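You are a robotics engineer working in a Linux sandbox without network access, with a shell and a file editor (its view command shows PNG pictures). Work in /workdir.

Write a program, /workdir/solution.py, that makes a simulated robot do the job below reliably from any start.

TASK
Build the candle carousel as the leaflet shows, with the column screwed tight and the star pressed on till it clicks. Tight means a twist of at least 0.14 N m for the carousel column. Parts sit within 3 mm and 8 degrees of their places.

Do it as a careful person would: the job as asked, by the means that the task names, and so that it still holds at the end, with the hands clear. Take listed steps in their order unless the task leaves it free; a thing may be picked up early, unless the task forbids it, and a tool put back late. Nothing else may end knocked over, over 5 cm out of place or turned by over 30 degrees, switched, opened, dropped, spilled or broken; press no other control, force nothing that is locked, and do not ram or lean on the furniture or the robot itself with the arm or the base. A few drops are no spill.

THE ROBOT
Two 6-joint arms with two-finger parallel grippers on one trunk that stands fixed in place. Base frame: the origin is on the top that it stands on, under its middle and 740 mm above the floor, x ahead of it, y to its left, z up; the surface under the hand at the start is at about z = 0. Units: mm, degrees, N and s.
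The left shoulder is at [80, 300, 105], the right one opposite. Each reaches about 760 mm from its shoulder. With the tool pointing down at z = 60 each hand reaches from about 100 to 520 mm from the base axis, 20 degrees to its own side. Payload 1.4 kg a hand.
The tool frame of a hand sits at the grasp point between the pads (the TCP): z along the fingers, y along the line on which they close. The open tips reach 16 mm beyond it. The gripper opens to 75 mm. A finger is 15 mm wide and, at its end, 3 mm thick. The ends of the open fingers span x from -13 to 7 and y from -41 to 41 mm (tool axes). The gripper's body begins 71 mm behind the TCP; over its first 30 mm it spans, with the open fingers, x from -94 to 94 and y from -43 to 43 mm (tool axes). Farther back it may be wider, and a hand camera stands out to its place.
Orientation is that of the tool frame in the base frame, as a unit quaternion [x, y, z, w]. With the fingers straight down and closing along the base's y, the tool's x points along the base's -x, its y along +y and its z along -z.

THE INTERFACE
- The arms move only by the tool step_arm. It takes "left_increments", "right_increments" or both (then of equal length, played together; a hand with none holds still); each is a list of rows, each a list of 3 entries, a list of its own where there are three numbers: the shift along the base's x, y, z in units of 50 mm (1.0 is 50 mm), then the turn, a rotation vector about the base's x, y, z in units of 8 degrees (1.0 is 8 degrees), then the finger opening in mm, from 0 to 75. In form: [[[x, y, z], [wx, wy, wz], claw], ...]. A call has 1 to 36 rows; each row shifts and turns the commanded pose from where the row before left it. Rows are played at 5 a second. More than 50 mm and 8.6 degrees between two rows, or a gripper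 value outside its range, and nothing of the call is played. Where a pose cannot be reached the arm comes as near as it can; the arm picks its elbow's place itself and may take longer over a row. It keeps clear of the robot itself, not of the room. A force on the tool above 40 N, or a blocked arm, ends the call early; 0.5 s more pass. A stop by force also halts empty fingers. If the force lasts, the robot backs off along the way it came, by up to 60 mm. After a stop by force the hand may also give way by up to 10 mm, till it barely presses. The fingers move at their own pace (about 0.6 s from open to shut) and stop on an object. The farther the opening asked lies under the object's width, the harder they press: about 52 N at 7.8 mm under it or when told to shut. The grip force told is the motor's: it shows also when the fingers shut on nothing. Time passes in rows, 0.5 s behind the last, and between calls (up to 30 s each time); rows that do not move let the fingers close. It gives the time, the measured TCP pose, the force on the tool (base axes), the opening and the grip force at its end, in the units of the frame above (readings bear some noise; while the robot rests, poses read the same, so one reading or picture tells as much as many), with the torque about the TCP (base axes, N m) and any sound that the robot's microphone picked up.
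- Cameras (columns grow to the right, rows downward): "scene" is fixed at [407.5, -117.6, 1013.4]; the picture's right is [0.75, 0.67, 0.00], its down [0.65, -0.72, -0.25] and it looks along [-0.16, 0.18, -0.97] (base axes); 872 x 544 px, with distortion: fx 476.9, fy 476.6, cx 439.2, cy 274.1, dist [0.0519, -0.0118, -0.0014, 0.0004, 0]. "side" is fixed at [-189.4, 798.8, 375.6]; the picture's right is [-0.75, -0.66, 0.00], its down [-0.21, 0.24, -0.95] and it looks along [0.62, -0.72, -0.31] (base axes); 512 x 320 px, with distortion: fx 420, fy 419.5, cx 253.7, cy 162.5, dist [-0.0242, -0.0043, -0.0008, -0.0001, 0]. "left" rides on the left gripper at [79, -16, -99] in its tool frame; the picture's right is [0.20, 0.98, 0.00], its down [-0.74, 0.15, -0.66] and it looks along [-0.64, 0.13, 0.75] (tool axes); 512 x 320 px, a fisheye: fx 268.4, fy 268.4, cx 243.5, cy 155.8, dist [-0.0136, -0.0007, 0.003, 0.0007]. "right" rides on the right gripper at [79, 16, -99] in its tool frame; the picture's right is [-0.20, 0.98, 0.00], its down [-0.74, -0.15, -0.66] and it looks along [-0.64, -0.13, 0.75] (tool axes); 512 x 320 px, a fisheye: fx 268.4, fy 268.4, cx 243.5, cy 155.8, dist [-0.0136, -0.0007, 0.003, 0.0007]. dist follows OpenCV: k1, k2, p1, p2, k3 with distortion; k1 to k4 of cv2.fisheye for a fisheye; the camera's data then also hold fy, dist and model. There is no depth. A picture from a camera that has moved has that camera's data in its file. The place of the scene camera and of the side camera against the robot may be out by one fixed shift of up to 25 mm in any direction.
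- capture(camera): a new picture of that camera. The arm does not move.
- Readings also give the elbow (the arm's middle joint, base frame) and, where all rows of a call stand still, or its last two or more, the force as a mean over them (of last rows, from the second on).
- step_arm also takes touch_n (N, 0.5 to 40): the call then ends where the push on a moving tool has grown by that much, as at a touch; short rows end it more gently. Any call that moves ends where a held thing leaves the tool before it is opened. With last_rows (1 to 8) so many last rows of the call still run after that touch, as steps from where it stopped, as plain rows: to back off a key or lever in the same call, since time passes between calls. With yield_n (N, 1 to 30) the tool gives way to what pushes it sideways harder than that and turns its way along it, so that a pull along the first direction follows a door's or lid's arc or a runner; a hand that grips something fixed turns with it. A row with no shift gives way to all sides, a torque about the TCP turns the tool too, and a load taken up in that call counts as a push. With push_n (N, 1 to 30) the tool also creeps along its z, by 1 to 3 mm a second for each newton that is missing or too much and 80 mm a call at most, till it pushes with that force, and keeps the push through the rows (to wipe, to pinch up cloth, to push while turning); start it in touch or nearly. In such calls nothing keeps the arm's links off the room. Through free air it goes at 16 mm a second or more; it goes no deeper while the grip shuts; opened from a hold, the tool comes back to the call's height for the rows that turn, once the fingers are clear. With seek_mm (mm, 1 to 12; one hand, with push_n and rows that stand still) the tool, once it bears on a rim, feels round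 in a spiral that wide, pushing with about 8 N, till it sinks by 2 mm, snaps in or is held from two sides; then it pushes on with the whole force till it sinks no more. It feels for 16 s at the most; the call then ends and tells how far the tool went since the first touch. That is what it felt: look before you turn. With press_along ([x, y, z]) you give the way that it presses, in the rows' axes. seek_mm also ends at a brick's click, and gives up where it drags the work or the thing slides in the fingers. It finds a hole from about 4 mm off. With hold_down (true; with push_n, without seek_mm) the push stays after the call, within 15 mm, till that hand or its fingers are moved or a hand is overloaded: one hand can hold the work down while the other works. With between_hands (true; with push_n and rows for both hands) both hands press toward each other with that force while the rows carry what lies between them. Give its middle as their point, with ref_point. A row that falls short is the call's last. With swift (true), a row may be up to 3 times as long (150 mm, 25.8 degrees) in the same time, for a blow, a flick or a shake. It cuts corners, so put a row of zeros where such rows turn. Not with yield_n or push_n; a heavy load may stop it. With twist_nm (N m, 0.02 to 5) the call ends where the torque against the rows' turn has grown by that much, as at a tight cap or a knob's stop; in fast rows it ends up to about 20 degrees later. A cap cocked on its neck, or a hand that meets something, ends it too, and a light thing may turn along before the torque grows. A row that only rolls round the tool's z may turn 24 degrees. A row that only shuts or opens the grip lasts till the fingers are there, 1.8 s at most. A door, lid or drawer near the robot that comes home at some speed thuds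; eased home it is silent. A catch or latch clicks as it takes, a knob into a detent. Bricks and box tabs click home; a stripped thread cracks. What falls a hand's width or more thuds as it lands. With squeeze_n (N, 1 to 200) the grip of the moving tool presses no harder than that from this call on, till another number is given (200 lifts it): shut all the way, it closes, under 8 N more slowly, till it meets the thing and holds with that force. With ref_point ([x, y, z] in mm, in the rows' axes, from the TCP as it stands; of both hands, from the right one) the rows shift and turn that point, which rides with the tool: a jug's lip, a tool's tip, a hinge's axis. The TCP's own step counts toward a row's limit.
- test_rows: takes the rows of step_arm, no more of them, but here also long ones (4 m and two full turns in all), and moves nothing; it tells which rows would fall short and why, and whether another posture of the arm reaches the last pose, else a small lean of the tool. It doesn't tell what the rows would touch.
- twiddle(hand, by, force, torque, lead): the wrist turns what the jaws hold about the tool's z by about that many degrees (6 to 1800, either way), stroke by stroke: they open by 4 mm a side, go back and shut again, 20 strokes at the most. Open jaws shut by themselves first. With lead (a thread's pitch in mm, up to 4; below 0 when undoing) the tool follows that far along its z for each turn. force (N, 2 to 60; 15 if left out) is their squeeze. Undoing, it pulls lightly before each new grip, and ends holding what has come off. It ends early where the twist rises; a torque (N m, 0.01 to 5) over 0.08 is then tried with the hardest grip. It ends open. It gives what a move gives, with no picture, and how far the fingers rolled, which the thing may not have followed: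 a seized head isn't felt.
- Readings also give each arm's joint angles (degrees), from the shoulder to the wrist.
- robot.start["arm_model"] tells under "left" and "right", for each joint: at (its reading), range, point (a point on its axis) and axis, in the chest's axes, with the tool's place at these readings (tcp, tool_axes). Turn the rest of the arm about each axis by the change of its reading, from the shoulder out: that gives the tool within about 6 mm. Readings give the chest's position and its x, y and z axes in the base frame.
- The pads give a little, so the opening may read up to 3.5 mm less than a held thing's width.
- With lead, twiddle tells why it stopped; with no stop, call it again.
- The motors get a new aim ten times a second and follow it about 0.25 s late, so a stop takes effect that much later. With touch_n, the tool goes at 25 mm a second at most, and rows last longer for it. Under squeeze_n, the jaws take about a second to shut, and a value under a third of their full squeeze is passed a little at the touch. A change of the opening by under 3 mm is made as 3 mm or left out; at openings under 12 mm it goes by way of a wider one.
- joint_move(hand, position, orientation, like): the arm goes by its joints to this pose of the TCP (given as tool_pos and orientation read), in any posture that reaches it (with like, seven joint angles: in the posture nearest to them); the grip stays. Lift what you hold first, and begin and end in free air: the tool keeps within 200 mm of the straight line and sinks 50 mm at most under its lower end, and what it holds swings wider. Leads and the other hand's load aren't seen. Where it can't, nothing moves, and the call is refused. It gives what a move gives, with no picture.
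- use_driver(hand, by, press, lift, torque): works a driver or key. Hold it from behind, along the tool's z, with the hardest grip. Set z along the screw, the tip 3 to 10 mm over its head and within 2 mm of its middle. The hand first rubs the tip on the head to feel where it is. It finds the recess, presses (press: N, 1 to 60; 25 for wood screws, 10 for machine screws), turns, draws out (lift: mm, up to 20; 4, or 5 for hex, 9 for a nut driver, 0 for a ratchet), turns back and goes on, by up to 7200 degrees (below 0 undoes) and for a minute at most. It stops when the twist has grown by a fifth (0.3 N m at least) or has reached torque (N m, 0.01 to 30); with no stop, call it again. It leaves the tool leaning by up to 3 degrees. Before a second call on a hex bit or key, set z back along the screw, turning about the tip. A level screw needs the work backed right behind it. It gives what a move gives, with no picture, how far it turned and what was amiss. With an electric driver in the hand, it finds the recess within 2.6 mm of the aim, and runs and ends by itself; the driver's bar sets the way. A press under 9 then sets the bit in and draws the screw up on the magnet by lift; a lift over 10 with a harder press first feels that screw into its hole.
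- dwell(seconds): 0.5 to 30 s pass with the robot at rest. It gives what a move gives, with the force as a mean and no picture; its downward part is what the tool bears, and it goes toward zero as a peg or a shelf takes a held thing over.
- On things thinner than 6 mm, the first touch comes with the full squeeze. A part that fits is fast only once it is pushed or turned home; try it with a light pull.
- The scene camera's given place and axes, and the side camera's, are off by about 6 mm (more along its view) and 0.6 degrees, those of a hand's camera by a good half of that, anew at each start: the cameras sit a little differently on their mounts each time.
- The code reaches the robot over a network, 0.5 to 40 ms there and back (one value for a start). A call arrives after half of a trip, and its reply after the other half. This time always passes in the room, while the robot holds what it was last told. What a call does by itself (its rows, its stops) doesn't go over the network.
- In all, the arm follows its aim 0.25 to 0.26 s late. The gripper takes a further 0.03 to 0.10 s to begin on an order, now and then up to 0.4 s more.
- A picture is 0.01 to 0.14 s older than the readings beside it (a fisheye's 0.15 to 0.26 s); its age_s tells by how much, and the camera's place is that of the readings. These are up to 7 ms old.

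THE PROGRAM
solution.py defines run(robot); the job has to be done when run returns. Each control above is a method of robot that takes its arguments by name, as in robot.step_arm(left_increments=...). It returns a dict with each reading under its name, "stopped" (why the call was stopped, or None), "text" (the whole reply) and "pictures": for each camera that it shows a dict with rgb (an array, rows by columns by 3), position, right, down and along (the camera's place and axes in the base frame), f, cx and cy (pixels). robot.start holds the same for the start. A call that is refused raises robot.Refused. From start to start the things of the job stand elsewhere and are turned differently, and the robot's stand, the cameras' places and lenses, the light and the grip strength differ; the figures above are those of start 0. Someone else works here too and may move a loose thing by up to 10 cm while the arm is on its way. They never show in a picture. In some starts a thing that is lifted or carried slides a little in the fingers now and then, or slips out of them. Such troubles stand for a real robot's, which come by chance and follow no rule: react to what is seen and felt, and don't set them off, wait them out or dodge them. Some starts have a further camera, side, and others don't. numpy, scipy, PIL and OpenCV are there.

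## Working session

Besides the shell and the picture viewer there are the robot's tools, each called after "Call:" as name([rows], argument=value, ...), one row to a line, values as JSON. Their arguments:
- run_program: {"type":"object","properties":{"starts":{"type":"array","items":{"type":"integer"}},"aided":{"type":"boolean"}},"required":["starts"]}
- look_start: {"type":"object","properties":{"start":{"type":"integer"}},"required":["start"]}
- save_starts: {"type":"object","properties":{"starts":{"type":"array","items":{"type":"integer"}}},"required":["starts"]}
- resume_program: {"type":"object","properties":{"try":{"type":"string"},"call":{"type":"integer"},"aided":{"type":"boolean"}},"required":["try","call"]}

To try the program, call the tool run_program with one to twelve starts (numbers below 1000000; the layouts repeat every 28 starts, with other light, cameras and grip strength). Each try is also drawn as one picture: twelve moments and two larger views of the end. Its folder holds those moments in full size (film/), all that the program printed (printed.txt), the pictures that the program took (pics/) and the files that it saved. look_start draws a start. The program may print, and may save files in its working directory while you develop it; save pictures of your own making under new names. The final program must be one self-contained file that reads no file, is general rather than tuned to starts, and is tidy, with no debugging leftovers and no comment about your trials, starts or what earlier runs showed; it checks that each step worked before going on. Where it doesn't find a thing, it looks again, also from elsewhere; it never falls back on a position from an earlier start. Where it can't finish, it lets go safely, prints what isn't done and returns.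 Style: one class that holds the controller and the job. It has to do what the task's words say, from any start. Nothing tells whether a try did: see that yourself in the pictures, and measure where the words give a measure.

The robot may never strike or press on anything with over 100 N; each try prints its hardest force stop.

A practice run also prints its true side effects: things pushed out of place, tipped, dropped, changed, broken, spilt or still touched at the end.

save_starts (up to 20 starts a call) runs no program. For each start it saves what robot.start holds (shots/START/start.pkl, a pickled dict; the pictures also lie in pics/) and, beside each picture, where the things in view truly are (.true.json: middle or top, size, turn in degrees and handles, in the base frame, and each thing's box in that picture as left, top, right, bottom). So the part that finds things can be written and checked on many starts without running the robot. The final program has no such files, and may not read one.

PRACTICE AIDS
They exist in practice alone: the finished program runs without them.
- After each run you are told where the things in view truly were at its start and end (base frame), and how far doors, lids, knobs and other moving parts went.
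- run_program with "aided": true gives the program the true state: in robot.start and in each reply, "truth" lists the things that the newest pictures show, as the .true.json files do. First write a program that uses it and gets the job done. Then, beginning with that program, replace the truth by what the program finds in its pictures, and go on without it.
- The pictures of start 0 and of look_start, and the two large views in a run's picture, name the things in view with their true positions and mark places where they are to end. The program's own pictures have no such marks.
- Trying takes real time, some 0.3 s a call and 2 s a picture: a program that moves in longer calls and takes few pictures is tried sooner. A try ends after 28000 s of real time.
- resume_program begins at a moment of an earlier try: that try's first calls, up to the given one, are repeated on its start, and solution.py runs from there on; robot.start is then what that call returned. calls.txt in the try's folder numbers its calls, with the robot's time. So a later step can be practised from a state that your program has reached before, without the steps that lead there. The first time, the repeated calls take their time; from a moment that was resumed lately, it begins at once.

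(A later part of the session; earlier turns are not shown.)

```bash
cd /workdir && cat src/f_*.py
```

```text
    # ------------------------------------------------------------ planning

    def grip_costs(self, hand, part, poses, around, lift, mask, askew=0):
        """The cost of each grip (where the mask is set) on a part at each pose, with the way to and from it."""
        tools = poses[:, None] @ grips(part.kind, askew)[mask]
        rows = np.stack([tools, tools @ frame(-45 * UP), frame(lift * UP) @ tools], 2)
        costs = np.full((len(poses),) + mask.shape, np.inf)
        if mask.any():
            costs[:, mask] = self.strain(hand, rows, around, part.kind.width + 18, low=True)
        return self.varied(costs)

    @staticmethod
    def alike(costs, period):
        """Each grip's least cost when the part may be turned about its axis by its period."""
        return np.tile(costs.reshape(*costs.shape[:-1], -1, period // 15).min(-2), 360 // period)

    def plan(self, part, seat):
        """Chooses a hand and a grip that bring a part to its seat, or else to a stop from where one can."""
        fit, loose, plans, ends = fitting(part.kind), not self.entered(part, seat), [], []
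        here, period = self.pose(part)[None], part.kind.period if loose else 360
        seats = self.pose(seat.host) @ seat.poses if loose else self.place_of(part, seat)[None]
        skews, best_skews = np.array([0] if part.parent else [0, -14, 14, -28, 28]), {}
        for hand in self.hands:
            around = self.surroundings(hand, [part], self.folded(self.other(hand)))
            taking = [self.grip_costs(hand, part, here, around, 30 * loose, fit & fitting(part.kind, askew), askew)[0]
                      + abs(askew) / 2 for askew in skews]
            taking, best_skews[hand.side] = np.min(taking, 0), skews[np.argmin(taking, 0)]
            giving = self.grip_costs(hand, part, seats, around, seat.above * loose, fit)
            giving = self.alike(giving + seat.costs[:len(seats), None, None], period).min(0)
            giving += seat.tilt_costs[:, None] + 1.5 * self.troubles.count(hand)
            plans.append((taking + giving, hand, None))
            ends.append((hand, around, taking, giving))
        if min(plan[0].min() for plan in plans) > 7:
            stops = self.stops(part) if loose else seats @ turn(np.arange(-75, 76, 15))
            onward = np.min([(self.grip_costs(hand, part, stops, around, 30 * loose, fit & np.isfinite(giving)) + giving).min((1, 2))
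                             for hand, around, _, giving in ends], 0)
            for hand, around, taking, _ in ends:
                useful = fit & np.isfinite(self.alike(taking, period))
                leaving = self.alike(self.grip_costs(hand, part, stops, around, 30 * loose, useful), period)
                plans += [(rest + (taking + costs) / 3 + 3, hand, stop) for rest, costs, stop in zip(onward, leaving, stops)]
        costs, hand, stop = min(plans, key=lambda plan: plan[0].min())
        if np.isinf(costs.min()):
            raise RuntimeError(f"no grip brings the {part.name} to its place")
        best = np.unravel_index(costs.argmin(), costs.shape)
        return hand, grips(part.kind, best_skews[hand.side][best])[best], stop

    def stops(self, part):
        """Free places on the mat where a part can be put down, upright or lying as it does."""
        body, mat = part.kind.body, self.pose(self.mat)
        dice = np.random.default_rng(1)
        lying = min(part.kind.rests, key=lambda tilt: abs(np.cos(tilt * RAD) - self.pose(part)[2, 2]))
        tilts = dice.choice([part.kind.rests[0], lying, lying], 600)
        poses = turn(dice.uniform(0, 360, 600)) @ turn(tilts, (1, 0, 0)) @ frame(-body.middle)
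        poses[:, :3, 3] += carry(mat, dice.uniform((-390, -140, 8), (390, 140, 8), (600, 3)))
        poses[:, 2, 3] += mat[2, 3] + 8 - carry(poses, body.skin)[..., 2].min(1)
        skins = carry(poses, body.skin[::5])
        free = self.surroundings(self.left, [part]).tree.query(skins, distance_upper_bound=40)[0].min(1) > 25
        free &= (abs(carry(inv(mat), skins)[..., :2]) < (385, 135)).all((1, 2))
        free &= norm(poses[:, :2, 3] - self.pose(self.dish)[:2, 3]) > 110
        return poses[free][:100]

    def turned_to_suit(self, hand, poses, lift, costs=0.0):
        """Of the poses in which the held part may be put down, the one that suits the arm best."""
        part = hand.held
        poses = poses @ turn(np.arange(0, 360, part.kind.period))[:, None]
        tools = poses @ inv(part.local)
        rows = np.stack([tools, tools @ frame(-40 * UP), frame(lift * UP) @ tools], 2)
        around = self.surroundings(hand, other_at=self.folded(self.other(hand)))
        costs = costs + self.strain(hand, rows, around, part.kind.width + 16, low=True, spare=2)
        return poses.reshape(-1, 4, 4)[costs.argmin()] if np.isfinite(costs.min()) else None

    # ------------------------------------------------------------ handling

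    def pick(self, hand, part, grip):
        """Takes a part, looking at it on the way in."""
        self.park(self.other(hand))
        self.grip(hand, part.kind.width + 18)
        self.travel(hand, self.angles(hand, self.pose(part) @ grip @ frame(-45 * UP)))
        self.look([hand], part, search=[part])
        tools = self.pose(part) @ grip @ frame(-np.outer((4, 25), UP))
        if np.isinf(self.strain(hand, tools[None], self.surroundings(hand, [part]), hand.opening, low=True, spare=2)[0]):
            raise RuntimeError(f"the {part.name} needs another grip")
        self.slide(hand, self.pose(part) @ grip @ frame(-16 * UP))
        self.look([hand], part)
        self.slide(hand, self.pose(part) @ grip @ frame(-3 * UP), 4)
        self.home_in(hand, part, grip)
        self.grip(hand, 0, squeeze_n=20)
        self.take_over(hand, part)

    def lift(self, hand):
        self.slide(hand, frame(30 * UP) @ self.pose(hand), 5)
        self.check_hold(hand)
        self.look([hand], hand.held)

    def home_in(self, hand, part, grip):
        """Trims the open hand into a grip."""
        weights = np.diag(1 / np.array([1.3, 1.3, 1.1, 2, 2, 2]))
        for _ in range(3):
            self.trim(hand, self.angles(hand, self.pose(part) @ grip), PAD, weights)
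            self.look([hand], part)
            if norm(carry(self.pose(hand), PAD) - carry(self.pose(part) @ grip, PAD)) < 2.2:
                return

    def take_over(self, hand, part):
        """Takes a part as held: the pads have drawn its axis into their middle plane."""
        if not self.between_pads(hand, part):
            raise RuntimeError(f"the {hand.name} has missed the {part.name}")
        hand.held = part
        self.attach(part, hand, self.pose(part))
        axis, origin = part.local[:3, 2], part.local[:3, 3]
        middle = origin + axis * ((PAD - origin) @ axis)
        part.local = frame(middle * (1, 0, 1), swing(axis, unit(axis * (1, 0, 1)))) @ frame(-middle) @ part.local
        self.loosen(part, (1, 0.3, 1, 0.7, 2, 2), PAD, afresh=True)

    @staticmethod
    def between_pads(hand, part):
        return -4.5 < hand.gap - part.kind.width < 1.3

    def check_hold(self, hand):
        if not self.between_pads(hand, hand.held):
            raise RuntimeError(f"the {hand.held.name} has slipped from the {hand.name}")

    def release(self, hand, host=None):
        """Opens the fingers and draws them back."""
        part, hand.held = hand.held, None
        self.attach(part, host, self.pose(part))
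        self.grip(hand, part.kind.width + 16)
        self.slide(hand, self.pose(hand) @ frame(-40 * UP), 6)

    def put_down(self, hand, stops):
        """Sets the held part down on the mat, at the best of some places."""
        part, stop = hand.held, self.turned_to_suit(hand, stops, 30)
        if stop is None:
            raise RuntimeError(f"no place to put the {part.name} down")
        self.travel(hand, self.angles(hand, frame(30 * UP) @ stop @ inv(part.local)))
        self.look([hand], part)
        self.check_hold(hand)
        self.slide(hand, frame(7 * UP) @ stop @ inv(part.local))
        self.slide(hand, frame(-3 * UP) @ stop @ inv(part.local), 2.5, free=False)
        self.release(hand)
        self.lay(part, self.pose(part))
        self.look([hand], part)

    def place_of(self, part, seat):
        """The pose on a seat that is nearest to a part's."""
        T = self.pose(part)
        places = [unspun(part.kind, place, T) for place in self.pose(seat.host) @ seat.poses]
        return min(places, key=lambda place: norm(place[:3, 3] - T[:3, 3]) - 30 * place[:3, 0] @ T[:3, 0])

    def aim_of(self, hand, seat, height):
        """The hand's pose that has its part so high over the seat."""
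        return self.place_of(hand.held, seat) @ frame(height * UP) @ inv(hand.held.local)

    def offset(self, part, seat):
        """Where a part's foot is against its seat."""
        return (inv(self.place_of(part, seat)) @ self.pose(part))[:3, 3]

    def entered(self, part, seat):
        offset = self.offset(part, seat)
        return offset[2] < seat.entry - 2.5 and norm(offset[:2]) < (2.5 if offset[2] > seat.entry - 5 else 5)

    def line_up(self, hand, seat):
        """Trims the hand till the shoulder alone would lower its part into the seat's mouth.

        Only two cameras tell how deep the part sits in the hand, so it is searched for anew at first.
        After each miss it aims a little to another side.
        """
        part, ahead = hand.held, unit((self.pose(hand) - self.pose(hand.eye))[:2, 3])
        aside = frame((*DITHER[part.misses % len(DITHER)] @ [ahead, ahead[::-1] * (-1, 1)], 0))
        for step in range(14):
            self.loosen(part, (0.3, 0.1, 0.3, 0.15, 0.4, 0.3), PAD)
            self.look(self.hands, seat.host, part, search=[] if step else [part])
            self.check_hold(hand)
            goal = self.angles(hand, aside @ self.aim_of(hand, seat, seat.entry - 0.5))
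            mouth = carry(part.local, seat.mouth * UP)
            arc = jacobian(hand.arm, goal, carry(forward(hand.arm, goal)[0], mouth))[:3, 1]
            goal[1] += 7 / arc[2]
            weights = np.eye(6)
            weights[:2, 2] = -arc[:2] / arc[2]
            weights /= np.array([0.75, 0.75, 2.5, 1.4, 1.4, 2.5])[:, None]
            if not self.trim(hand, goal, mouth, weights, 10):
                return arc[2]
        raise RuntimeError(f"the {part.name} does not come into line")

    def come_over(self, hand, seat):
        """Brings the held part over its seat, and the other hand's camera to the side of it."""
        part = hand.held
        lift, back = grid((20, 0, 45), (70, 45, 20, 0)).T
        for near in (False, True):
            pose = self.turned_to_suit(hand, self.pose(seat.host) @ seat.poses, seat.above, seat.costs)
            if pose is None:
                raise RuntimeError(f"the {part.name} sits badly in the {hand.name}")
            chosen, tool = inv(self.pose(seat.host)) @ pose, pose @ inv(part.local)
            if not near:
                tools = frame(np.outer(seat.above + lift, UP)) @ tool @ frame(-np.outer(back, UP))
                costs = self.strain(hand, tools[:, None], self.surroundings(hand), load=self.load(hand), wish=30)
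                self.travel(hand, self.angles(hand, tools[np.argmin(costs - back / 40)]))
                self.check_hold(hand)
                self.look([hand], part)
        self.stand_by(hand, seat, pose)
        self.travel(hand, self.angles(hand, frame(seat.above * UP) @ self.pose(seat.host) @ chosen @ inv(part.local)))

    def stand_by(self, hand, seat, pose):
        """Lets the other hand watch the seat, across the working hand's line of sight."""
        other, tool = self.other(hand), pose @ inv(hand.held.local)
        way = np.vstack([self.angles(hand, np.array([frame(seat.above * UP) @ tool, tool, tool @ frame(-50 * UP)])), hand.q])
        target = carry(pose, (max(seat.entry - 20, seat.entry / 2) + seat.mouth) * UP)
        sight = target - (frame(seat.entry * UP) @ tool @ hand.eye.local)[:3, 3]
        self.watch(other, target, (220, 260, 300), (18, 30, 8, 42), sight, way, [seat.host])
        self.review(self.hands, self.dish, seat.host, hand.held)

    def review(self, hands, *wanted, search=()):
        """Looks at the carousel after a touch.

        A part may have given in the fingers, the dish may have shifted, and the yoke rocks and spins freely.
        """
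        self.loosen(self.dish, (0.8, 0.8, 0.05, 0.15, 0.15, 0.7))
        for thing in self.things:
            if self.rides_on(thing.parent, self.column):
                self.loosen(thing, (0.2, 0.2, 0.1, 1, 1, 2))
            elif thing.parent in self.hands:
                self.loosen(thing, (0.7, 0.2, 0.7, 0.5, 1.5, 1), PAD)
        spinning = [thing for thing in wanted if thing is self.yoke and thing.parent is self.column]
        self.look(hands, *wanted, search=[*spinning, *search])

    def enter(self, hand, seat):
        """Lowers the held part into the mouth of its seat."""
        part, rate = hand.held, self.line_up(hand, seat)
        drop = self.offset(part, seat)[2] - seat.entry + 3
        path = list(hand.q + np.outer(np.linspace(0.25, 1, 4), (0, -drop / rate, 0, 0, 0, 0)))
        deeper = [self.angles(hand, self.aim_of(hand, seat, seat.entry - depth)) for depth in (3, 5, 7, 9)]
        self.follow(hand, path + [path[-1] + q - deeper[0] for q in deeper[1:]], free=False)
        if seat.host is not self.yoke:
            self.press(hand, carry(part.local, seat.mouth * UP), (3, 5, 8), lambda: self.offset(part, seat)[2] < seat.entry - 4)
        self.review(self.hands, seat.host, part)

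    def lower(self, hand, seat):
        """Guides a part down to its seat for as long as it is seen to have entered.

        A bell takes the yoke round to its proper place, but stays short of bearing on it, which could
        throw the other bell off.
        """
        part, before, rocking = hand.held, np.inf, seat.host is self.yoke
        turning, depth = (self.yoke, 1.5) if rocking else (part, -3)
        for step in range(9):
            self.check_hold(hand)
            height, T = self.offset(part, seat)[2], self.pose(turning)
            twist = angle(T[:3, 2], T[:3, 0], self.place_of(turning, turning.seat)[:3, 0])
            down = (step or rocking) and (height < depth + 4.5 or before - 0.5 < height < 6)
            if down and abs(twist) < 2 or not self.entered(part, seat):
                return
            stuck = height > max(before - 1, 6)
            aim, before = self.aim_of(hand, seat, height - 25 if height > 32 else depth), height
            self.slide(hand, T @ turn(twist * rocking) @ inv(T) @ aim, 3, free=False)
            self.review(self.hands, seat.host, part, search=[part] if stuck else [])

    def insert(self, hand, seat):
        """Gets the held part down on its seat, lifting it off again after a miss."""
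        part = hand.held
        for _ in range(5):
            if not self.entered(part, seat):
                self.enter(hand, seat)
            self.lower(hand, seat)
            if self.entered(part, seat):
                return
            part.misses += 1
            self.slide(hand, self.aim_of(hand, seat, seat.entry + 12), 4, free=False)
            self.review(self.hands, seat.host, part)
        raise RuntimeError(f"the {part.name} does not go in")

    def fetch(self, part, seat):
        """Gets a part into a hand that can bring it to its seat."""
        for _ in range(4):
            hand, grip, stop = self.plan(part, seat)
            self.worker, loose = hand, not self.entered(part, seat)
            self.pick(hand, part, grip)
            if loose:
                self.lift(hand)
            if stop is None:
                return hand
            if loose:
                self.put_down(hand, stop[None])
            else:
                self.slide(hand, stop @ inv(part.local), 4, free=False)
                self.release(hand, seat.host)
                self.look([hand], part)
        raise RuntimeError(f"the {part.name} can't be brought to its place")

    # ------------------------------------------------------------ screwing and pressing

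    def circle(self, hand, column, by, down=0.0, **options):
        """Takes the hand round the column's axis, bearing down a little."""
        T, t = self.pose(column), np.linspace(0, 1, int(abs(by) / 5) + 3)[1:]
        tools = frame(-np.outer(np.minimum(4 * t, 1) * down, UP)) @ T @ turn(by * t) @ inv(T) @ self.pose(hand)
        return self.follow(hand, self.angles(hand, tools), **options)

    def sweep(self, hand, column):
        """How far the hand can go round the column, to the left and to the right."""
        T, turns = self.pose(column), np.arange(-120, 121, 5)
        tools = T @ turn(turns) @ inv(T) @ self.pose(hand)
        costs = self.strain(hand, tools[:, None], self.surroundings(hand, [column]), 45)
        blocked = np.r_[-125, turns[costs > 3.5], 125]
        return blocked[blocked > 0].min() - 5, blocked[blocked < 0].max() + 5

    def centre(self, column):
        """The thread keeps the column upright in the middle of the dish; only its height is open."""
        column.local = frame(column.local[2, 3] * UP)
        self.loosen(column, (0.2, 0.2, 0.7, 0.2, 0.2, 0.01), afresh=True)

    def regrip(self, hand, column, grip, squeeze):
        """Lets the column go, goes back round it and takes it anew; returns the turn that is then free."""
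        self.grip(hand, column.kind.width + 18)
        self.centre(column)
        self.loosen(self.dish, (1.5, 1.5, 0.05, 0.1, 0.1, 3))
        back, forth = self.sweep(hand, column)
        self.circle(hand, column, back - max(back - forth - 125, 0) / 2)
        self.look(self.hands, self.dish, column, search=[self.dish])
        inside_column = inv(self.pose(column)) @ self.pose(hand)
        grip = turn(angle(UP, grip[:3, 1], inside_column[:3, 1])) @ grip
        self.trim(hand, self.angles(hand, self.pose(column) @ grip), PAD, np.diag(1 / np.array([1.5, 1.5, 3, 2, 2, 2])))
        self.grip(hand, 0, squeeze_n=squeeze)
        if not self.between_pads(hand, column):
            raise RuntimeError(f"the column is not in the {hand.name}")
        return min(-self.sweep(hand, column)[1], 125)

    def screw(self, hand, column):
        """Runs the column down its stud with a light grip, then tightens it till the twist is measured."""
        grip, hand.held = min(grips(column.kind)[:, 0], key=lambda T: norm(T[2, :3] - column.local[:3, 2])), None
        self.attach(column, self.dish, self.pose(column))
        for _ in range(30):
            free = self.regrip(hand, column, grip, 16)
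            if column.local[2, 3] < 14.9:
                break
            self.circle(hand, column, -free, 4, free=False)
        for _ in range(6):
            self.grip(hand, 0, squeeze_n=36)
            twists = []
            for _ in range(int(free / 7)):
                self.circle(hand, column, -7, 6, free=False)
                twists.append(hand.torque[2])
                if len(twists) >= 5 and np.mean(twists[-5:]) > 0.2:
                    hand.held = column
                    self.attach(column, hand, self.pose(column))
                    self.fastened.append(column)
                    return
            free = self.regrip(hand, column, grip, 36)
        raise RuntimeError("the column does not get tight")

    def click(self, hand, star):
        """Presses the star straight down, ever harder, till it clicks."""
        self.park(self.other(hand))
        self.grip(hand, 0, squeeze_n=200)
        self.press(hand, star.local[:3, 3], range(4, 37, 3), lambda: self.clicks)
        self.follow(hand, [hand.q], free=False)
        if self.clicks:
            self.fastened.append(star)

    # ------------------------------------------------------------ the job

    def vacant(self, part, host, places):
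        """The places on a host that no other thing has taken; only the part's own if it is at one."""
        def at(thing, place):
            return norm((inv(self.pose(host) @ place) @ self.pose(thing))[:2, 3]) < 8 and not thing.lost
        others = [thing for thing in self.things if thing.kind is part.kind and thing is not part and thing.parent is host]
        places = [place for place in places if not any(at(thing, place) for thing in others)]
        return [place for place in places if at(part, place)] or places

    def seat_of(self, part):
        """A part's seat as the leaflet shows it: the yoke between the cups, the vanes and the star in line with it."""
        def distance(host, place):
            return norm((self.pose(host) @ place)[:3, 3] - self.left.arm.points[0])
        if part is self.column:
            return seat_on(self.dish, frame(18 * UP), 8, tilts=(50, 60, 66))
        if part in self.candles:
            cups = self.vacant(part, self.dish, frame([(x, y, 8) for x, y in CUPS]))
            return seat_on(self.dish, max(cups, key=lambda cup: distance(self.dish, cup)), 18)
        if part in self.bells:
            return seat_on(self.yoke, self.vacant(part, self.yoke, frame([(50.5, 0, 6.7), (-50.5, 0, 6.7)])), 11.3, 11)
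        if part is self.yoke:
            bars = sorted(frame(100 * UP) @ turn((0, 90)), key=lambda T: abs(
                distance(self.column, T @ frame((50, 0, 0))) - distance(self.column, T @ frame((-50, 0, 0)))))
            return seat_on(self.column, bars, 78, costs=np.array([0, 3]))
        if part is self.star:
            bar = inv(self.pose(self.column)) @ self.place_of(self.yoke, self.yoke.seat)
            if part.kind is KINDS["star by its faces"]:
                return seat_on(self.column, frame(68.5 * UP) @ bar, 9.5, tilts=(35, 48, 74))
            spins = np.array([0, -15, 15, -30, 30])
            return seat_on(self.column, frame(72 * UP) @ bar @ turn(spins), 6, tilts=(-20, 80, 90), costs=abs(spins) / 25)
        height = 120 if part is self.collar else 142
        return seat_on(self.column, frame(height * UP), 178 - height)

    def mount(self, part):
        """Brings a part from wherever it is onto its seat, fastens it if it has to be, and lets it go."""
        host = self.seat_of(part).host
        for thing in (self.dish, host):
            if thing.lost:
                self.find(thing)
        hand = part.parent if part.parent in self.hands else None
        if not hand:
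            self.find(part)
            if part is self.star:
                part.kind = KINDS["star by its faces" if part.parent is self.column else "star"]
                self.clicks *= part.parent is self.column
        seat = part.seat = self.seat_of(part)
        if not self.fault(part):
            return
        hand = hand or self.fetch(part, seat)
        if self.entered(part, seat):
            self.stand_by(hand, seat, self.place_of(part, seat))
        else:
            self.come_over(hand, seat)
        self.insert(hand, seat)
        if part is self.column:
            self.screw(hand, part)
        if part.kind is KINDS["star by its faces"]:
            self.click(hand, part)
        self.release(hand, seat.host)
        if part is self.column:
            self.centre(part)
            seat.poses[0] = part.local
        else:
            self.loosen(part, (1, 1, 1.5, 1, 1, 3 * (part.kind.period > 15) + 0.01), afresh=True)
        self.loosen(self.dish, (2, 2, 0.05, 0.1, 0.1, 4))
        self.review(self.hands, seat.host, part)

    def fault(self, part):
        """What is wrong with a part, if anything."""
        if part.lost or not part.seat or part.parent is not part.seat.host or not self.entered(part, part.seat):
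            return "is not mounted"
        if part in (self.column, self.star) and part not in self.fastened:
            return "is not fast"
        misfit = inv(self.place_of(part, part.seat)) @ self.pose(part)
        if norm(misfit[:3, 3]) > 2.6 or (abs(rotvec(misfit[:3, :3])) > (6, 6, 4.5)).any():
            return "does not sit true"
        return None

    def back_off(self, put_down):
        """Frees the hands after some trouble. A part that has slipped out may be on its seat or on the table."""
        for hand in self.hands:
            part = hand.held
            if part and not self.between_pads(hand, part):
                hand.held, part.lost = None, True
                if norm(self.offset(part, part.seat)[:2]) < 6:
                    self.attach(part, part.seat.host, self.place_of(part, part.seat))
                else:
                    self.lay(part, frame((*self.pose(part)[:2, 3], 8)))
            if not hand.held and not hand.opening:
                self.grip(hand, min(hand.gap + 16, 75))
            if hand.held and put_down and not self.entered(part, part.seat):
                self.park(self.other(hand))
                self.put_down(hand, self.stops(part))

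    def complete(self, part):
        """Works on a part till it sits as it should, or the attempts are used up."""
        self.worker, self.troubles = None, []
        while self.fault(part) and part.attempts < 9:
            part.attempts += 1
            try:
                if self.troubles:
                    self.back_off(len(self.troubles) % 2 == 0)
                self.mount(part)
            except Exception as trouble:
                print(f"{part.name}: {trouble}")
                self.troubles.append(self.worker)
        if self.fault(part) == "is not mounted" or any(hand.held for hand in self.hands):
            raise RuntimeError(f"the {part.name} can't be mounted")

    def inspect(self, parts):
        """Looks the carousel over from both sides."""
        for hand in self.hands:
            self.park(self.other(hand))
            if self.watch(hand, carry(self.pose(self.column), 90 * UP), (330, 380, 280), (22, 32, 12), without=parts):
                with suppress(RuntimeError):
                    self.review([hand], self.dish, *parts[::-1])

    def build(self):
        """Takes the leaflet's steps in their order, and puts right what a later step has upset."""
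        self.survey()
        self.candles.sort(key=lambda candle: self.pose(candle)[1, 3])
        begun = []
        for step in ([self.column], self.candles, [self.yoke], self.bells, [self.collar], [self.wheel], [self.star]):
            begun += step
            for part in step + begun:
                self.complete(part)
            if begun[-1] in (self.bells[-1], self.star):
                self.inspect(begun)
                for part in begun:
                    self.complete(part)

    def let_go(self, hand):
        """Leaves what a hand still holds on its seat or on the mat, and folds the arm away."""
        with suppress(Exception):
            self.back_off(True)
        with suppress(Exception):
            if hand.held:
                seat = hand.held.seat
                if not self.entered(hand.held, seat):
                    lowest = carry(self.pose(hand.held), hand.held.kind.body.skin)[:, 2].min()
                    self.slide(hand, frame((4 - lowest) * UP) @ self.pose(hand), free=False, touch_n=8)
                self.release(hand, seat.host if self.entered(hand.held, seat) else None)
        with suppress(Exception):
            self.park(hand)

    def run(self):
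        try:
            self.build()
        except Exception as trouble:
            print(f"Stopped: {trouble}")
        for hand in self.hands:
            self.let_go(hand)
        faults = [f"the {part.name} {self.fault(part)}" for part in self.things if part.kind.hold and self.fault(part)]
        print("Not done: " + ", ".join(faults) if faults else "The carousel is built.")


def run(robot):
    CarouselBuilder(robot).run()
```

```bash
cd /workdir && cat src/e_*.py && cat src/b_*.py
```

```text
    # ------------------------------------------------------------ finding things

    def calibrate_eye(self, hand):
        """Finds how a camera sits on its hand from the edges of the fingers."""
        for opening in (28, 75):
            self.grip(hand, opening)
            view = self.view(hand.eye)
            shifts = grid(*[np.arange(-10, 10.1, 1.0)] * 3, [0], [0], [0])
            ratings = self.scan(view, hand, self.pose(hand), shifts) - 2e-4 * norm(shifts) ** 2
            start = np.zeros(len(self.covariance))
            start[hand.eye.slots[:3]] = -shifts[ratings.argmax(), :3] @ self.pose(hand)[:3, :3]
            fit = self.refine([view], [hand], start, 3.0, 8)
            if fit.scores[hand.name] > 0.3:
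                self.accept(fit)

    def beyond_mat(self, points):
        """How far points lie outside the mat's outline."""
        return (abs(carry(inv(self.pose(self.mat)), points)[..., :2]) - (400, 150)).max(-1)

    def leeway(self, thing):
        """How freely a thing can be raised and tilted where it is: most on the mat's edge."""
        T, body = self.pose(thing), thing.kind.body
        if thing.parent:
            return np.array([1, 2, 2])
        if thing in (self.mat, self.leaflet):
            return np.array([0.02, 0.02, 0.02])
        beyond = self.beyond_mat(carry(T, body.skin))
        if beyond.min() < 6 and beyond.max() > -6 and self.beyond_mat(carry(T, body.middle)) > -14:
            return np.array([3, 14, 14])
        return np.array([0.3, 0.5, 0.5] if T[2, 2] > 0.9 else [1, 5, 5])

    def lay(self, thing, T, doubt=8):
        """Takes a thing as lying free, somewhere about a pose."""
        self.attach(thing, None, T)
        self.loosen(thing, (doubt, doubt, *self.leeway(thing), 12), carry(T, thing.kind.body.middle), afresh=True)

    def look(self, hands, *wanted, search=()):
        """Looks at some things and finds them again if they have shifted; fails if one isn't there.

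        search: things that are likely to have shifted.
        """
        views = [self.view(hand.eye) for hand in hands]
        for thing in search:
            self.recover(views, thing, 4)
        for thing in self.observe(views, *wanted):
            if not self.recover(views, thing):
                thing.lost = True
                raise RuntimeError(f"the {thing.name} is not where it was")

    def recover(self, views, thing, doubt=12):
        """Looks for a thing close to its believed pose: slid in the fingers, turned on its seat or shifted."""
        covariance = self.covariance.copy()
        if thing.parent in self.hands:
            self.loosen(thing, (3, 0.3, 3, 1, 6, 3), PAD)
            fit = self.regain(views, thing, (6, 1, 6, 1, 12, 5), carry(inv(thing.local), PAD), self.pose(thing.parent)[:3, :3])
        elif thing is self.column and thing.parent:
            return self.recover(views, self.dish, doubt) and not self.observe(views, thing)
        elif thing.parent:
            self.loosen(thing, (doubt / 12, doubt / 12, doubt / 12, 3, 3, 8))
            fit = self.regain(views, thing, (doubt / 4, doubt / 4, doubt / 4, 4, 4, doubt + 2), 10 * UP)
        else:
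            self.loosen(thing, (4, 4, *self.leeway(thing) / 3, 3))
            fit = self.regain(views, thing, (doubt, doubt, *self.leeway(thing), 8), thing.kind.body.middle)
        if fit.scores[thing.name] < (CLEAR - 0.02 if thing is self.dish else FAINT) or fit.counts[thing.name] < 30:
            self.covariance = covariance
            return False
        self.accept(fit)
        return True

    def unexplained(self, view, thing):
        """The pixels that no other known thing covers. A part that was handled may have fallen into the dish."""
        free, camera = view.open.astype(np.uint8), inv(self.pose(view.eye))
        for other in self.things:
            if other is self.dish and thing.attempts > 1 and thing.kind.paint != "brass":
                continue
            local = carry(camera @ self.pose(other), other.kind.body.skin)
            local = local[local[:, 2] > 0.3 * norm(local)]
            if len(local) and self.mat not in (thing, other) and not other.lost and not self.rides_on(other, thing):
                cv2.fillConvexPoly(free, cv2.convexHull(project(view.picture, local).round().astype(np.int32)), 0)
        return cv2.erode(free, np.ones((5, 5))) > 0

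    def probes(self, thing, rest):
        """Points just inside a resting thing and what rides on it, and just round it: colour, points and weight."""
        dice, body = np.random.default_rng(0), thing.kind.body
        count, riders = int(np.clip(body.radius, 40, 200)), [other for other in self.things if self.rides_on(other, thing)]
        skin = carry(rest, body.skin)
        walls, halo = ConvexHull(skin[:, :2]).equations, dice.choice(skin, count)
        gaps = dice.uniform(3, 3 + body.radius / 4, (count, 1))
        halo[:, :2] *= ((gaps - walls[:, 2]) / np.maximum(halo[:, :2] @ walls[:, :2].T, 1e-6)).min(1, keepdims=True)
        probes = [(thing.kind.paint, halo, -0.5)]
        for rider in riders:
            body = rider.kind.body
            points = dice.choice(body.skin, count)
            points += unit(body.middle - points) * dice.uniform(1, 1 + body.radius / 8, (count, 1))
            probes.append((rider.kind.paint, carry(rest @ inv(self.pose(thing)) @ self.pose(rider), points), 1 / len(riders)))
        return probes

    def patches(self, view, thing):
        """The poses on the table at which a thing fills its colour best, with ratings."""
        kind, camera, free = thing.kind, inv(self.pose(view.eye)), self.unexplained(view, thing)
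        colours = {name: np.where(free, paint, 0.4) for name, paint in paints(view.picture["rgb"]).items()}
        coloured = cv2.dilate(colours[kind.paint], np.ones((5, 5))) > 0.45
        step, turns = max(kind.body.radius / 25, 3), np.arange(0, 360, 15 if kind.period == 15 else 7.5)
        spots = grid(np.arange(100, 680, step), np.arange(-680, 681, step), [0])
        in_dish = norm(spots - self.pose(self.dish)[:3, 3]) < 80
        spots[:, 2] = 7.5 if thing is self.mat else 8 * (self.beyond_mat(spots) < 0) + 8 * (in_dish & (thing is not self.dish))
        if thing is self.leaflet:
            spots, turns = spots[self.beyond_mat(spots) > 50], turns[abs(turns - 270) < 50]
        elif thing is not self.mat and view.eye is not self.scene:
            spots = spots[norm(carry(camera, spots)) < 560]
        found = []
        for tilt in kind.rests:
            rest = turn(tilt, (1, 0, 0)) @ frame(-kind.body.middle)
            rest[2, 3] -= carry(rest, kind.body.skin)[:, 2].min()
            middles, probes = carry(camera, spots + carry(rest, kind.body.middle)), self.probes(thing, rest)
            likely = spots[(sample(coloured, project(view.picture, middles), False) | (kind.body.radius > 200)) & (middles[:, 2] > 0)]
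            poses, ratings = [], []
            for T in turn(turns[turns < (360 if tilt else kind.period)]):
                rating = -0.15 * (tilt != kind.rests[0])
                for paint, points, weight in probes:
                    local = likely[:, None] @ camera[:3, :3].T + carry(camera @ T, points)
                    rating += weight * sample(colours[paint], project(view.picture, local.astype(np.float32)), 0.4).mean(1)
                poses.append(frame(likely) @ T @ rest)
                ratings.append(rating)
            poses, ratings = np.concatenate(poses), np.concatenate(ratings)
            marks = carry(poses, kind.body.middle + np.diag((0, 0, 20))[1:]).reshape(-1, 6)
            found += [(ratings[i], poses[i]) for i in peaks(ratings, marks, 30, max(3 * step, 18)) if ratings[i] > 0.2]
        return found

    def sightings(self, view, thing):
        """The few patches of a thing's colour whose edges look most like it."""
        screens, reach = self.screens(view, np.zeros(len(self.covariance))), max(thing.kind.body.radius / 15, 3)
        changes = np.random.default_rng(0).normal(size=(4000, 6)) * (reach, reach, 1, 3, 3, 4)
        return sorted(self.patches(view, thing), key=lambda patch: -patch[0] - 1.5 * self.scan(
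            view, thing, patch[1], changes, carry(patch[1], thing.kind.body.middle), screens).max())[:5]

    def hunt(self, view, thing):
        """Searches a picture for a thing anywhere on the table; tells whether it is there."""
        before, finds = (thing.parent, thing.local, self.covariance.copy()), []
        last = carry(self.pose(thing), thing.kind.body.middle)
        for rating, T in self.sightings(view, thing):
            self.lay(thing, T, 40)
            reach = max(thing.kind.body.radius / 15, 3)
            fit = self.regain([view], thing, (reach, reach, *self.leeway(thing), 5), thing.kind.body.middle)
            score = fit.scores[thing.name] + 0.12 * (norm(carry(T, thing.kind.body.middle) - last) < 25)
            if score > (CLEAR if view.eye is self.scene else 0.57) and fit.counts[thing.name] > min(thing.kind.body.radius, 70):
                finds.append((rating + 1.5 * score, T, fit))
        thing.parent, thing.local, self.covariance = before
        sure, T, fit = max(finds, key=lambda find: find[0], default=(0, None, None))
        if sure < (FAR_RATINGS.get(thing.name, 1.4) if view.eye is self.scene else 1.4):
            return False
        self.lay(thing, T, 40)
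        self.accept(fit)
        thing.lost = False
        return True

    def shadow(self, picture, hand, q):
        """How far each pixel of the scene picture lies from an arm at some angles."""
        centres, radii = self.balls(hand, q)
        local, free = carry(inv(self.pose(self.scene)), centres), np.ones(picture["rgb"].shape[:2], np.uint8)
        for pixel, radius in zip(project(picture, local), (radii + 10) * picture["f"] / local[:, 2]):
            cv2.circle(free, pixel.round().astype(int).tolist(), int(radius), 0, -1)
        return np.minimum(cv2.distanceTransform(free, cv2.DIST_L2, 3), 25)

    def overview(self):
        """The scene camera's view, merged from pictures with the arms folded out of its way."""
        picture = dict(self.robot.start["pictures"]["scene"])
        table = project(picture, carry(inv(self.pose(self.scene)), grid(range(120, 560, 20), range(-540, 541, 20), [10])))
        free = np.zeros(picture["rgb"].shape[:2], np.float32)
        for _ in range(3):
            for hand in self.hands:
                folds = [self.folded(hand, outward) + lean * np.array([0, 1, 0, -1, 0, 0])
                         for outward, lean in ((15, 0), (-25, 0), (55, 0), (60, 30), (100, 30))]
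                self.travel(hand, max(folds, key=lambda q: sample(np.maximum(free, self.shadow(picture, hand, q)), table, 0).sum()))
            rgb = self.robot.capture(camera="scene")["pictures"]["scene"]["rgb"]
            now = np.minimum(*[self.shadow(picture, hand, hand.q) for hand in self.hands])
            share = cv2.GaussianBlur(np.float32((now > free) | (free == 0)), (0, 0), 2)[..., None]
            picture["rgb"], free = np.uint8(picture["rgb"] * (1 - share) + rgb * share), np.maximum(free, now)
            if sample(free, table, 25).min() > 10:
                break
        view = self.view(self.scene, picture)
        view.open = free > 0
        return view

    def glance(self, hand, target):
        """Turns a hand's camera toward a point, staying above all that may stand on the table."""
        bearing = angle(hand.arm.axes[0], np.array([1.0, 0, 0]), target - hand.arm.points[0])
        self.stand_off(hand, np.array([np.clip(bearing, -70, 70), -25, 100, 86, 90, 0]))

    def haunts(self, thing):
        """Places to look for a thing: where it was, where the scene camera sees its like, and all over."""
        last = carry(self.pose(thing), thing.kind.body.middle)
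        for _ in range(2 * (last[2] > -100)):
            yield carry(self.pose(thing), thing.kind.body.middle)
        view = self.overview()
        if self.hunt(view, thing):
            thing.lost = True
            yield from [carry(self.pose(thing), thing.kind.body.middle)] * 2
        yield from [carry(T, thing.kind.body.middle) for _, T in self.sightings(view, thing)][:3]
        yield from sorted(grid((200, 400), range(-480, 481, 160), [20]), key=lambda place: norm(place - last))

    def find(self, thing, high=False):
        """Gets a good look at a thing with a free hand's camera, wherever it has gone."""
        for attempt, target in enumerate(self.haunts(thing)):
            hand = min((hand for hand in self.hands if not hand.held),
                       key=lambda hand: abs(norm(target - hand.arm.points[0]) - 300 - 150 * (attempt % 2)))
            self.park(self.other(hand))
            if high or not self.watch(hand, target, (230, 180, 290, 360), (45, 57, 33, 22), without=[thing]):
                self.glance(hand, target)
            views, fixed = [self.view(hand.eye)], thing.parent or not thing.kind.hold
            amiss = self.observe(views, thing if fixed else self.mat)
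            if fixed and (not amiss or self.recover(views, thing, 25)):
                thing.lost = False
                return
            if thing.parent and attempt == 0:
                self.find(thing.parent)
            elif self.hunt(views[0], thing):
                return
        thing.lost = True
        raise RuntimeError(f"the {thing.name} can't be found")

    def align(self, hand):
        """Learns roughly where an arm truly points, from a first glance at the dish."""
        self.park(self.other(hand))
        self.glance(hand, self.pose(self.dish)[:3, 3])
        views = [self.view(hand.eye)]
        self.loosen(self.dish, (4, 4, *self.leeway(self.dish) / 3, 3))
        fit = self.regain(views, self.dish, (12, 12, 6, 3, 3, 3), (inv(self.pose(self.dish)) @ self.pose(hand.eye))[:3, 3])
        if fit.scores[self.dish.name] > CLEAR:
            self.accept(fit)
            self.observe(views, self.dish)

    def calibrate_arm(self, hand):
        """Learns an arm's errors by looking at the dish from several sides."""
        self.park(self.other(hand))
        for distance, elevation, bearing in ((300, 45, 0), (230, 55, 60), (210, 25, -30), (210, 30, 30)):
            centre = self.pose(self.dish)[:3, 3]
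            sight = rot(UP * (bearing + 90)) @ (centre - hand.arm.points[0])
            if self.watch(hand, centre, (distance, distance + 40), (elevation, elevation - 12), sight, without=[self.dish]):
                views = [self.view(hand.eye)]
                if self.observe(views, self.dish) and not self.recover(views, self.dish):
                    self.find(self.dish)

    def survey(self):
        """Raises the arms, finds everything on the table and ties the cameras and the arms to it.

        If a thing is missing, the small brass parts get a close look, as one may have been taken for another.
        """
        for hand in self.hands:
            self.follow(hand, hand.q + np.outer(np.linspace(0.25, 1, 4), (0, -18, 0, 0, 0, 0)))
            self.park(hand)
            self.calibrate_eye(hand)
        view = self.overview()
        for thing in self.things:
            if thing.parent is None:
                self.hunt(view, thing)
        for thing in (self.mat, self.dish):
            if thing.lost:
                self.find(thing, high=True)
        for hand in self.hands:
            self.align(hand)
        if self.leaflet.lost:
            with suppress(RuntimeError):
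                self.find(self.leaflet, high=True)
        self.find(self.column, high=True)
        for hand in self.hands:
            self.calibrate_arm(hand)
        missing = [thing for thing in self.things if thing.lost and thing is not self.leaflet]
        doubtful = [thing for thing in (self.wheel, self.yoke, self.star) if missing and not thing.lost]
        for thing in doubtful + missing:
            with suppress(RuntimeError):
                self.find(thing)


# ---------------------------------------------------------------- the hand

FINGER_EDGES = (((5.2, 0.42, 16.37), (6.44, 2.53, 14.89), (6.67, 7.37, -12.56), (6.74, 24.85, -54.47),
                 (6.51, 24.97, -61.84), (6.1, 4.5, -61.61)),
                ((4.98, 0.56, 16.05), (6.5, 2.47, 14.92), (6.24, 7.46, -11.51), (6.06, 23.16, -48.85),
                 (4.49, 24.98, -62.42)))
FINGER_BACKS = (((-9.49, 0.07, 13.43), (-53.83, 2.3, -45)), ((-6.83, 0.3, 14.69), (-56.31, 2.09, -45)))
FINGER_BALLS = np.array([(x, y, z, r) for xs, y, z, r in (
    ((3, -4), 1.5, 12.5, 3.8), ((1.5, -10), 2.5, 3, 5.5), ((0, -10, -20), 3.5, -8, 7), ((-2, -16, -31), 6, -22, 9),
    ((-4, -24, -44), 9, -38, 12), ((-7, -30, -52, -72), 12, -60, 15), ((-87,), 12, -65, 13)) for x in xs])
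PALM_BALLS = np.array([(x, y, -88, 24) for x in (-74, -44, -14) for y in (-27, 0, 27)]
                      + [(x, y, -74, 12) for x in (-85, -3) for y in (-18, 0, 18)]
                      + [(-44, 0, -125, 35), (-44, 0, -166, 36)])
CAMERA_BALLS = np.array([(82, 16, -102, 14), (58, 14, -106, 8), (38, 12, -108, 8), (18, 10, -110, 8)])
MOUNTS = {"left": frame((79, -16.25, -99.7), rot((-34.33, -27.97, 74.69))),
          "right": frame((78.8, 16.25, -98.8), rot((-29.51, -36.21, 96.8)))}
PAD = np.array([0.0, 0.0, 12.0])
FRICTION = np.array([0.3, 0.75, 0.65, 0.6, 0.4, 0.4])
STIFFNESS = np.array([1.4, 1.4, 1.4, 0.175, 0.175, 0.175])  # N m a degree
SCATTER = np.array([0.15, 0.22, 0.28, 0.22, 0.16, 0.16])
BACKLASH = np.array([0.17, 0.09, 0.1, 0.12, 0.15, 0.15])


def gripper(side, opening):
    """The fingers and the palm, with the edges that the hand's own camera sees of them."""
    lines, blocks = [], [grid((-94, 8), (-48, 48), (-61, -101)), grid((-76, -12), (-32, 32), (-101, -200))]
    for sign, edge, back in zip((side, -side), FINGER_EDGES, FINGER_BACKS):
        def placed(points):
            return (np.array(points) + (0, opening / 2, 0)) * (1, sign, 1)
        lines += zip(placed(edge), placed(edge[1:]))
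        if sign != side or opening > 44:
            lines += zip(placed([edge[0], back[0]]), placed(back))
        waist = grid((7.5, -31), (-0.7, 8.5), (-12,))
        blocks += [placed(np.vstack([waist, grid((7.5, -9.5), (-0.7, 3.5), (17,))])),
                   placed(np.vstack([waist, grid((7.5, -82), (0, 26), (-72,)), grid((7.5, -62), (26,), (-50,))]))]
    return shape(blocks=blocks, lines=lines)


def pointing(azimuth, tilt):
    """The tool pointing down, then tilted forward, then turned to an azimuth."""
    return turn(azimuth) @ turn(180 - np.asarray(tilt), (0, 1, 0))


# ---------------------------------------------------------------- the things

def polar(radius, bearing):
    return radius * np.cos(bearing * RAD), radius * np.sin(bearing * RAD)


def tube(outer, height):
    return 0, 0, [(4.3, 0), (outer, 0), (outer, height), (4.3, height), (4.3, 0)]


def slab(x, y, thick):
    return [(-x, -y, 0), (x, -y, 0), (x, y, 0), (-x, y, 0)], (0, 0, thick)


def vane(bearing):
    R = rot((0, 0, bearing)) @ rot((25, 0, 0))
    corners = np.array([(9, -3, 0), (56, -13, 0), (62, 0, 0), (56, 13, 0), (9, 3, 0)])
    return corners @ R.T + (0, 0, 6.6), 0.8 * R[:, 2]


def kind(paint, body, period=15, hold=None, width=None, rests=(0,)):
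    """period: the turn after which it looks the same (15 for round things); hold: the lowest height that a
    finger may take; width: between the pads; rests: the tilts in which it can lie, the likeliest first."""
    return Record(paint=paint, body=body, period=period, hold=hold, width=width, rests=rests)


def unspun(kind, T, like):
    """The pose T of a thing, turned about its own axis as near to another pose as its symmetry allows."""
    spin = angle(T[:3, 2], T[:3, 0], like[:3, 0])
    return T @ turn(spin if kind.period == 15 else spin - wrap(spin, kind.period))


CUPS = [polar(62, bearing) for bearing in (45, 135, 225, 315)]
STAR = shape([(0, 0, [(4, 0), (9, 0), (9, 14), (3.6, 23), (0, 23)])],
             [([(x, -2.2, 30.7 + z) for k in range(10) for z, x in [polar(7.6 if k % 2 else 17.3, 36 * k)]], (0, 4.4, 0))])
MAT = [(np.sign(x) * 376 + x, np.sign(y) * 126 + y, 0)
       for x, y in (polar(24, corner + part) for corner in (0, 90, 180, 270) for part in (1, 30, 60, 89))]
CLEAR, FAINT = 0.4, 0.3  # shares of a thing's edges that are seen where it is
FAR_RATINGS = {"star": 1.8, "yoke": 1.55}  # what these thin parts must score in the scene picture
DITHER = 1.3 * np.array([(0, 0), (0, 0), (-1, 0), (1, 0), (0, 1), (0, -1), (-2, 0), (2, 0), (-1, 1), (-1, -1), (1, 1), (1, -1)])
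HOLES = (-66, -22, 22, 66)
NOWHERE = frame((0, 0, -9000))
KINDS = {
    "mat": kind("blue", shape(plates=[(np.add(MAT, (0, 0, 7.5)), (0, 0, 0.5))]), 180),
    "dish": kind("brass", shape(
        [(0, 0, [(0, 0), (79.6, 0), (86.1, 13.2), (82.9, 13.2), (79, 8.1), (18, 8.1), (15, 14.1), (3.9, 14.1),
                 (3.9, 25), (2.9, 26), (0, 26)])]
        + [(x, y, [(11.4, 8.2), (11.4, 26.2), (9.6, 26.2), (8, 23.9), (8, 8.1)]) for x, y in CUPS]), 90),
    "leaflet": kind("paper", shape(plates=[([(-210, -96, 0), (210, -96, 0), (210, 59, 265), (-210, 59, 265)], (0, -0.5, 0.3))]), 360),
    "rack": kind("brass", shape(
        [(x, 0, [(14, 4.4), (14, 20), (9.8, 20), (9.8, 4.4)]) for x in HOLES], [slab(85, 24, 4.4)]), 180),
    "candle": kind("red", shape(
        [(0, 0, [(0, 0), (7.5, 0), (7.5, 68), (2.5, 76), (0, 76)])]), hold=46, width=15, rests=(0, 90)),
    "wheel": kind("brass", shape([tube(10, 24)], [vane(45 * k) for k in range(8)]), 45, hold=12, width=20),
    "yoke": kind("brass", shape(
        [tube(11, 20)] + [(x, 0, [(4.7, 3.1), (4.7, 17.7), (2.1, 17.7), (2.1, 27.7), (0.8, 29), (0, 29)]) for x in (-50, 50)],
        [slab(56, 6, 3.1)]), 180, hold=6.5, width=22, rests=(0, 90)),
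    "column": kind("brass", shape(
        [(0, 0, [(0, 0), (14, 0), (14, 14), (7.7, 22.7), (7.7, 49.7), (12.5, 56.3), (12.5, 87.5), (8.7, 95.6),
                 (8.7, 100), (3.8, 100), (3.8, 176.3), (2.2, 178), (0, 178)])]), hold=72, width=25, rests=(0, 91)),
    "star": kind("brass", STAR, 180, hold=-6, width=18, rests=(100, 0)),
    "star by its faces": kind("brass", STAR, 180, hold=25.5, width=6, rests=(100, 0)),
    "bell": kind("silver", shape(
        [(0, 0, [(0, 0), (19, 0), (15.2, 9.5), (7, 14), (7, 24), (2.5, 24), (2.5, 5)])]), hold=15, width=14, rests=(0, 117)),
    "collar": kind("green", shape([tube(9, 22)]), hold=7, width=18, rests=(0, 90)),
}
TILTS = np.array([-114.0, -102, -90, -78, -66, -20, -10, 0, 10, 20, 28, 35, 42, 50, 58, 66, 74, 82, 90, 98, 106, 114])


def grips(kind, askew=0):
    """Tool poses in a part's frame, with the pads on its axis, by tilt and by azimuth.

    Pads that close askew to the axis swing the part into line with them.
    """
    drop = np.maximum(6.5 * np.sin(TILTS * RAD), -7.5 * np.sin(TILTS * RAD)) + 4 * np.cos(TILTS * RAD)
    return (frame(np.outer(kind.hold + drop, UP))[:, None] @ turn(np.arange(0, 360, 15)) @ turn(askew, (1, 0, 0))
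            @ pointing(0, TILTS[:, None]) @ frame(-PAD))


def fitting(kind, askew=0):
    """Which grips have room for the hand round the part, and let the fingers shut on its hold alone."""
    finger = FINGER_BALLS + (0, kind.width / 2 + 9, 0, 0)
    balls = np.vstack([finger, finger * (1, -1, 1, 1), PALM_BALLS])
    room = (cKDTree(kind.body.skin).query(carry(grips(kind, askew), balls[:, :3]))[0] - balls[:, 3]).min(-1)
    x, y, z = np.moveaxis(carry(inv(grips(kind)), kind.body.skin), -1, 0)
    caught = (abs(abs(y) - kind.width / 2 - 5.7) < 5) & (z < 16) & (x < 6.5) & (x > 0.78 * z - 20)
    return (room > 1.5) & ~caught.any(-1)


def seat_on(host, poses, entry, mouth=0.0, tilts=(-20, 25, 90), costs=0.0):
    """Where a part belongs on its host: any of some poses, each at a cost.

    entry: how far it is lowered from the first touch; mouth: how high in the part that touch is;
    tilts: the least, the best and the greatest of the hand.
    """
    poses = np.reshape(poses, (-1, 4, 4))
    tilt_costs = np.where((TILTS >= tilts[0]) & (TILTS <= tilts[2]), ((TILTS - tilts[1]) / 35) ** 2, np.inf)
    return Record(host=host, poses=poses, costs=costs + np.zeros(len(poses)), tilt_costs=tilt_costs,
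                  entry=entry, mouth=mouth, above=entry + mouth + 13)
```

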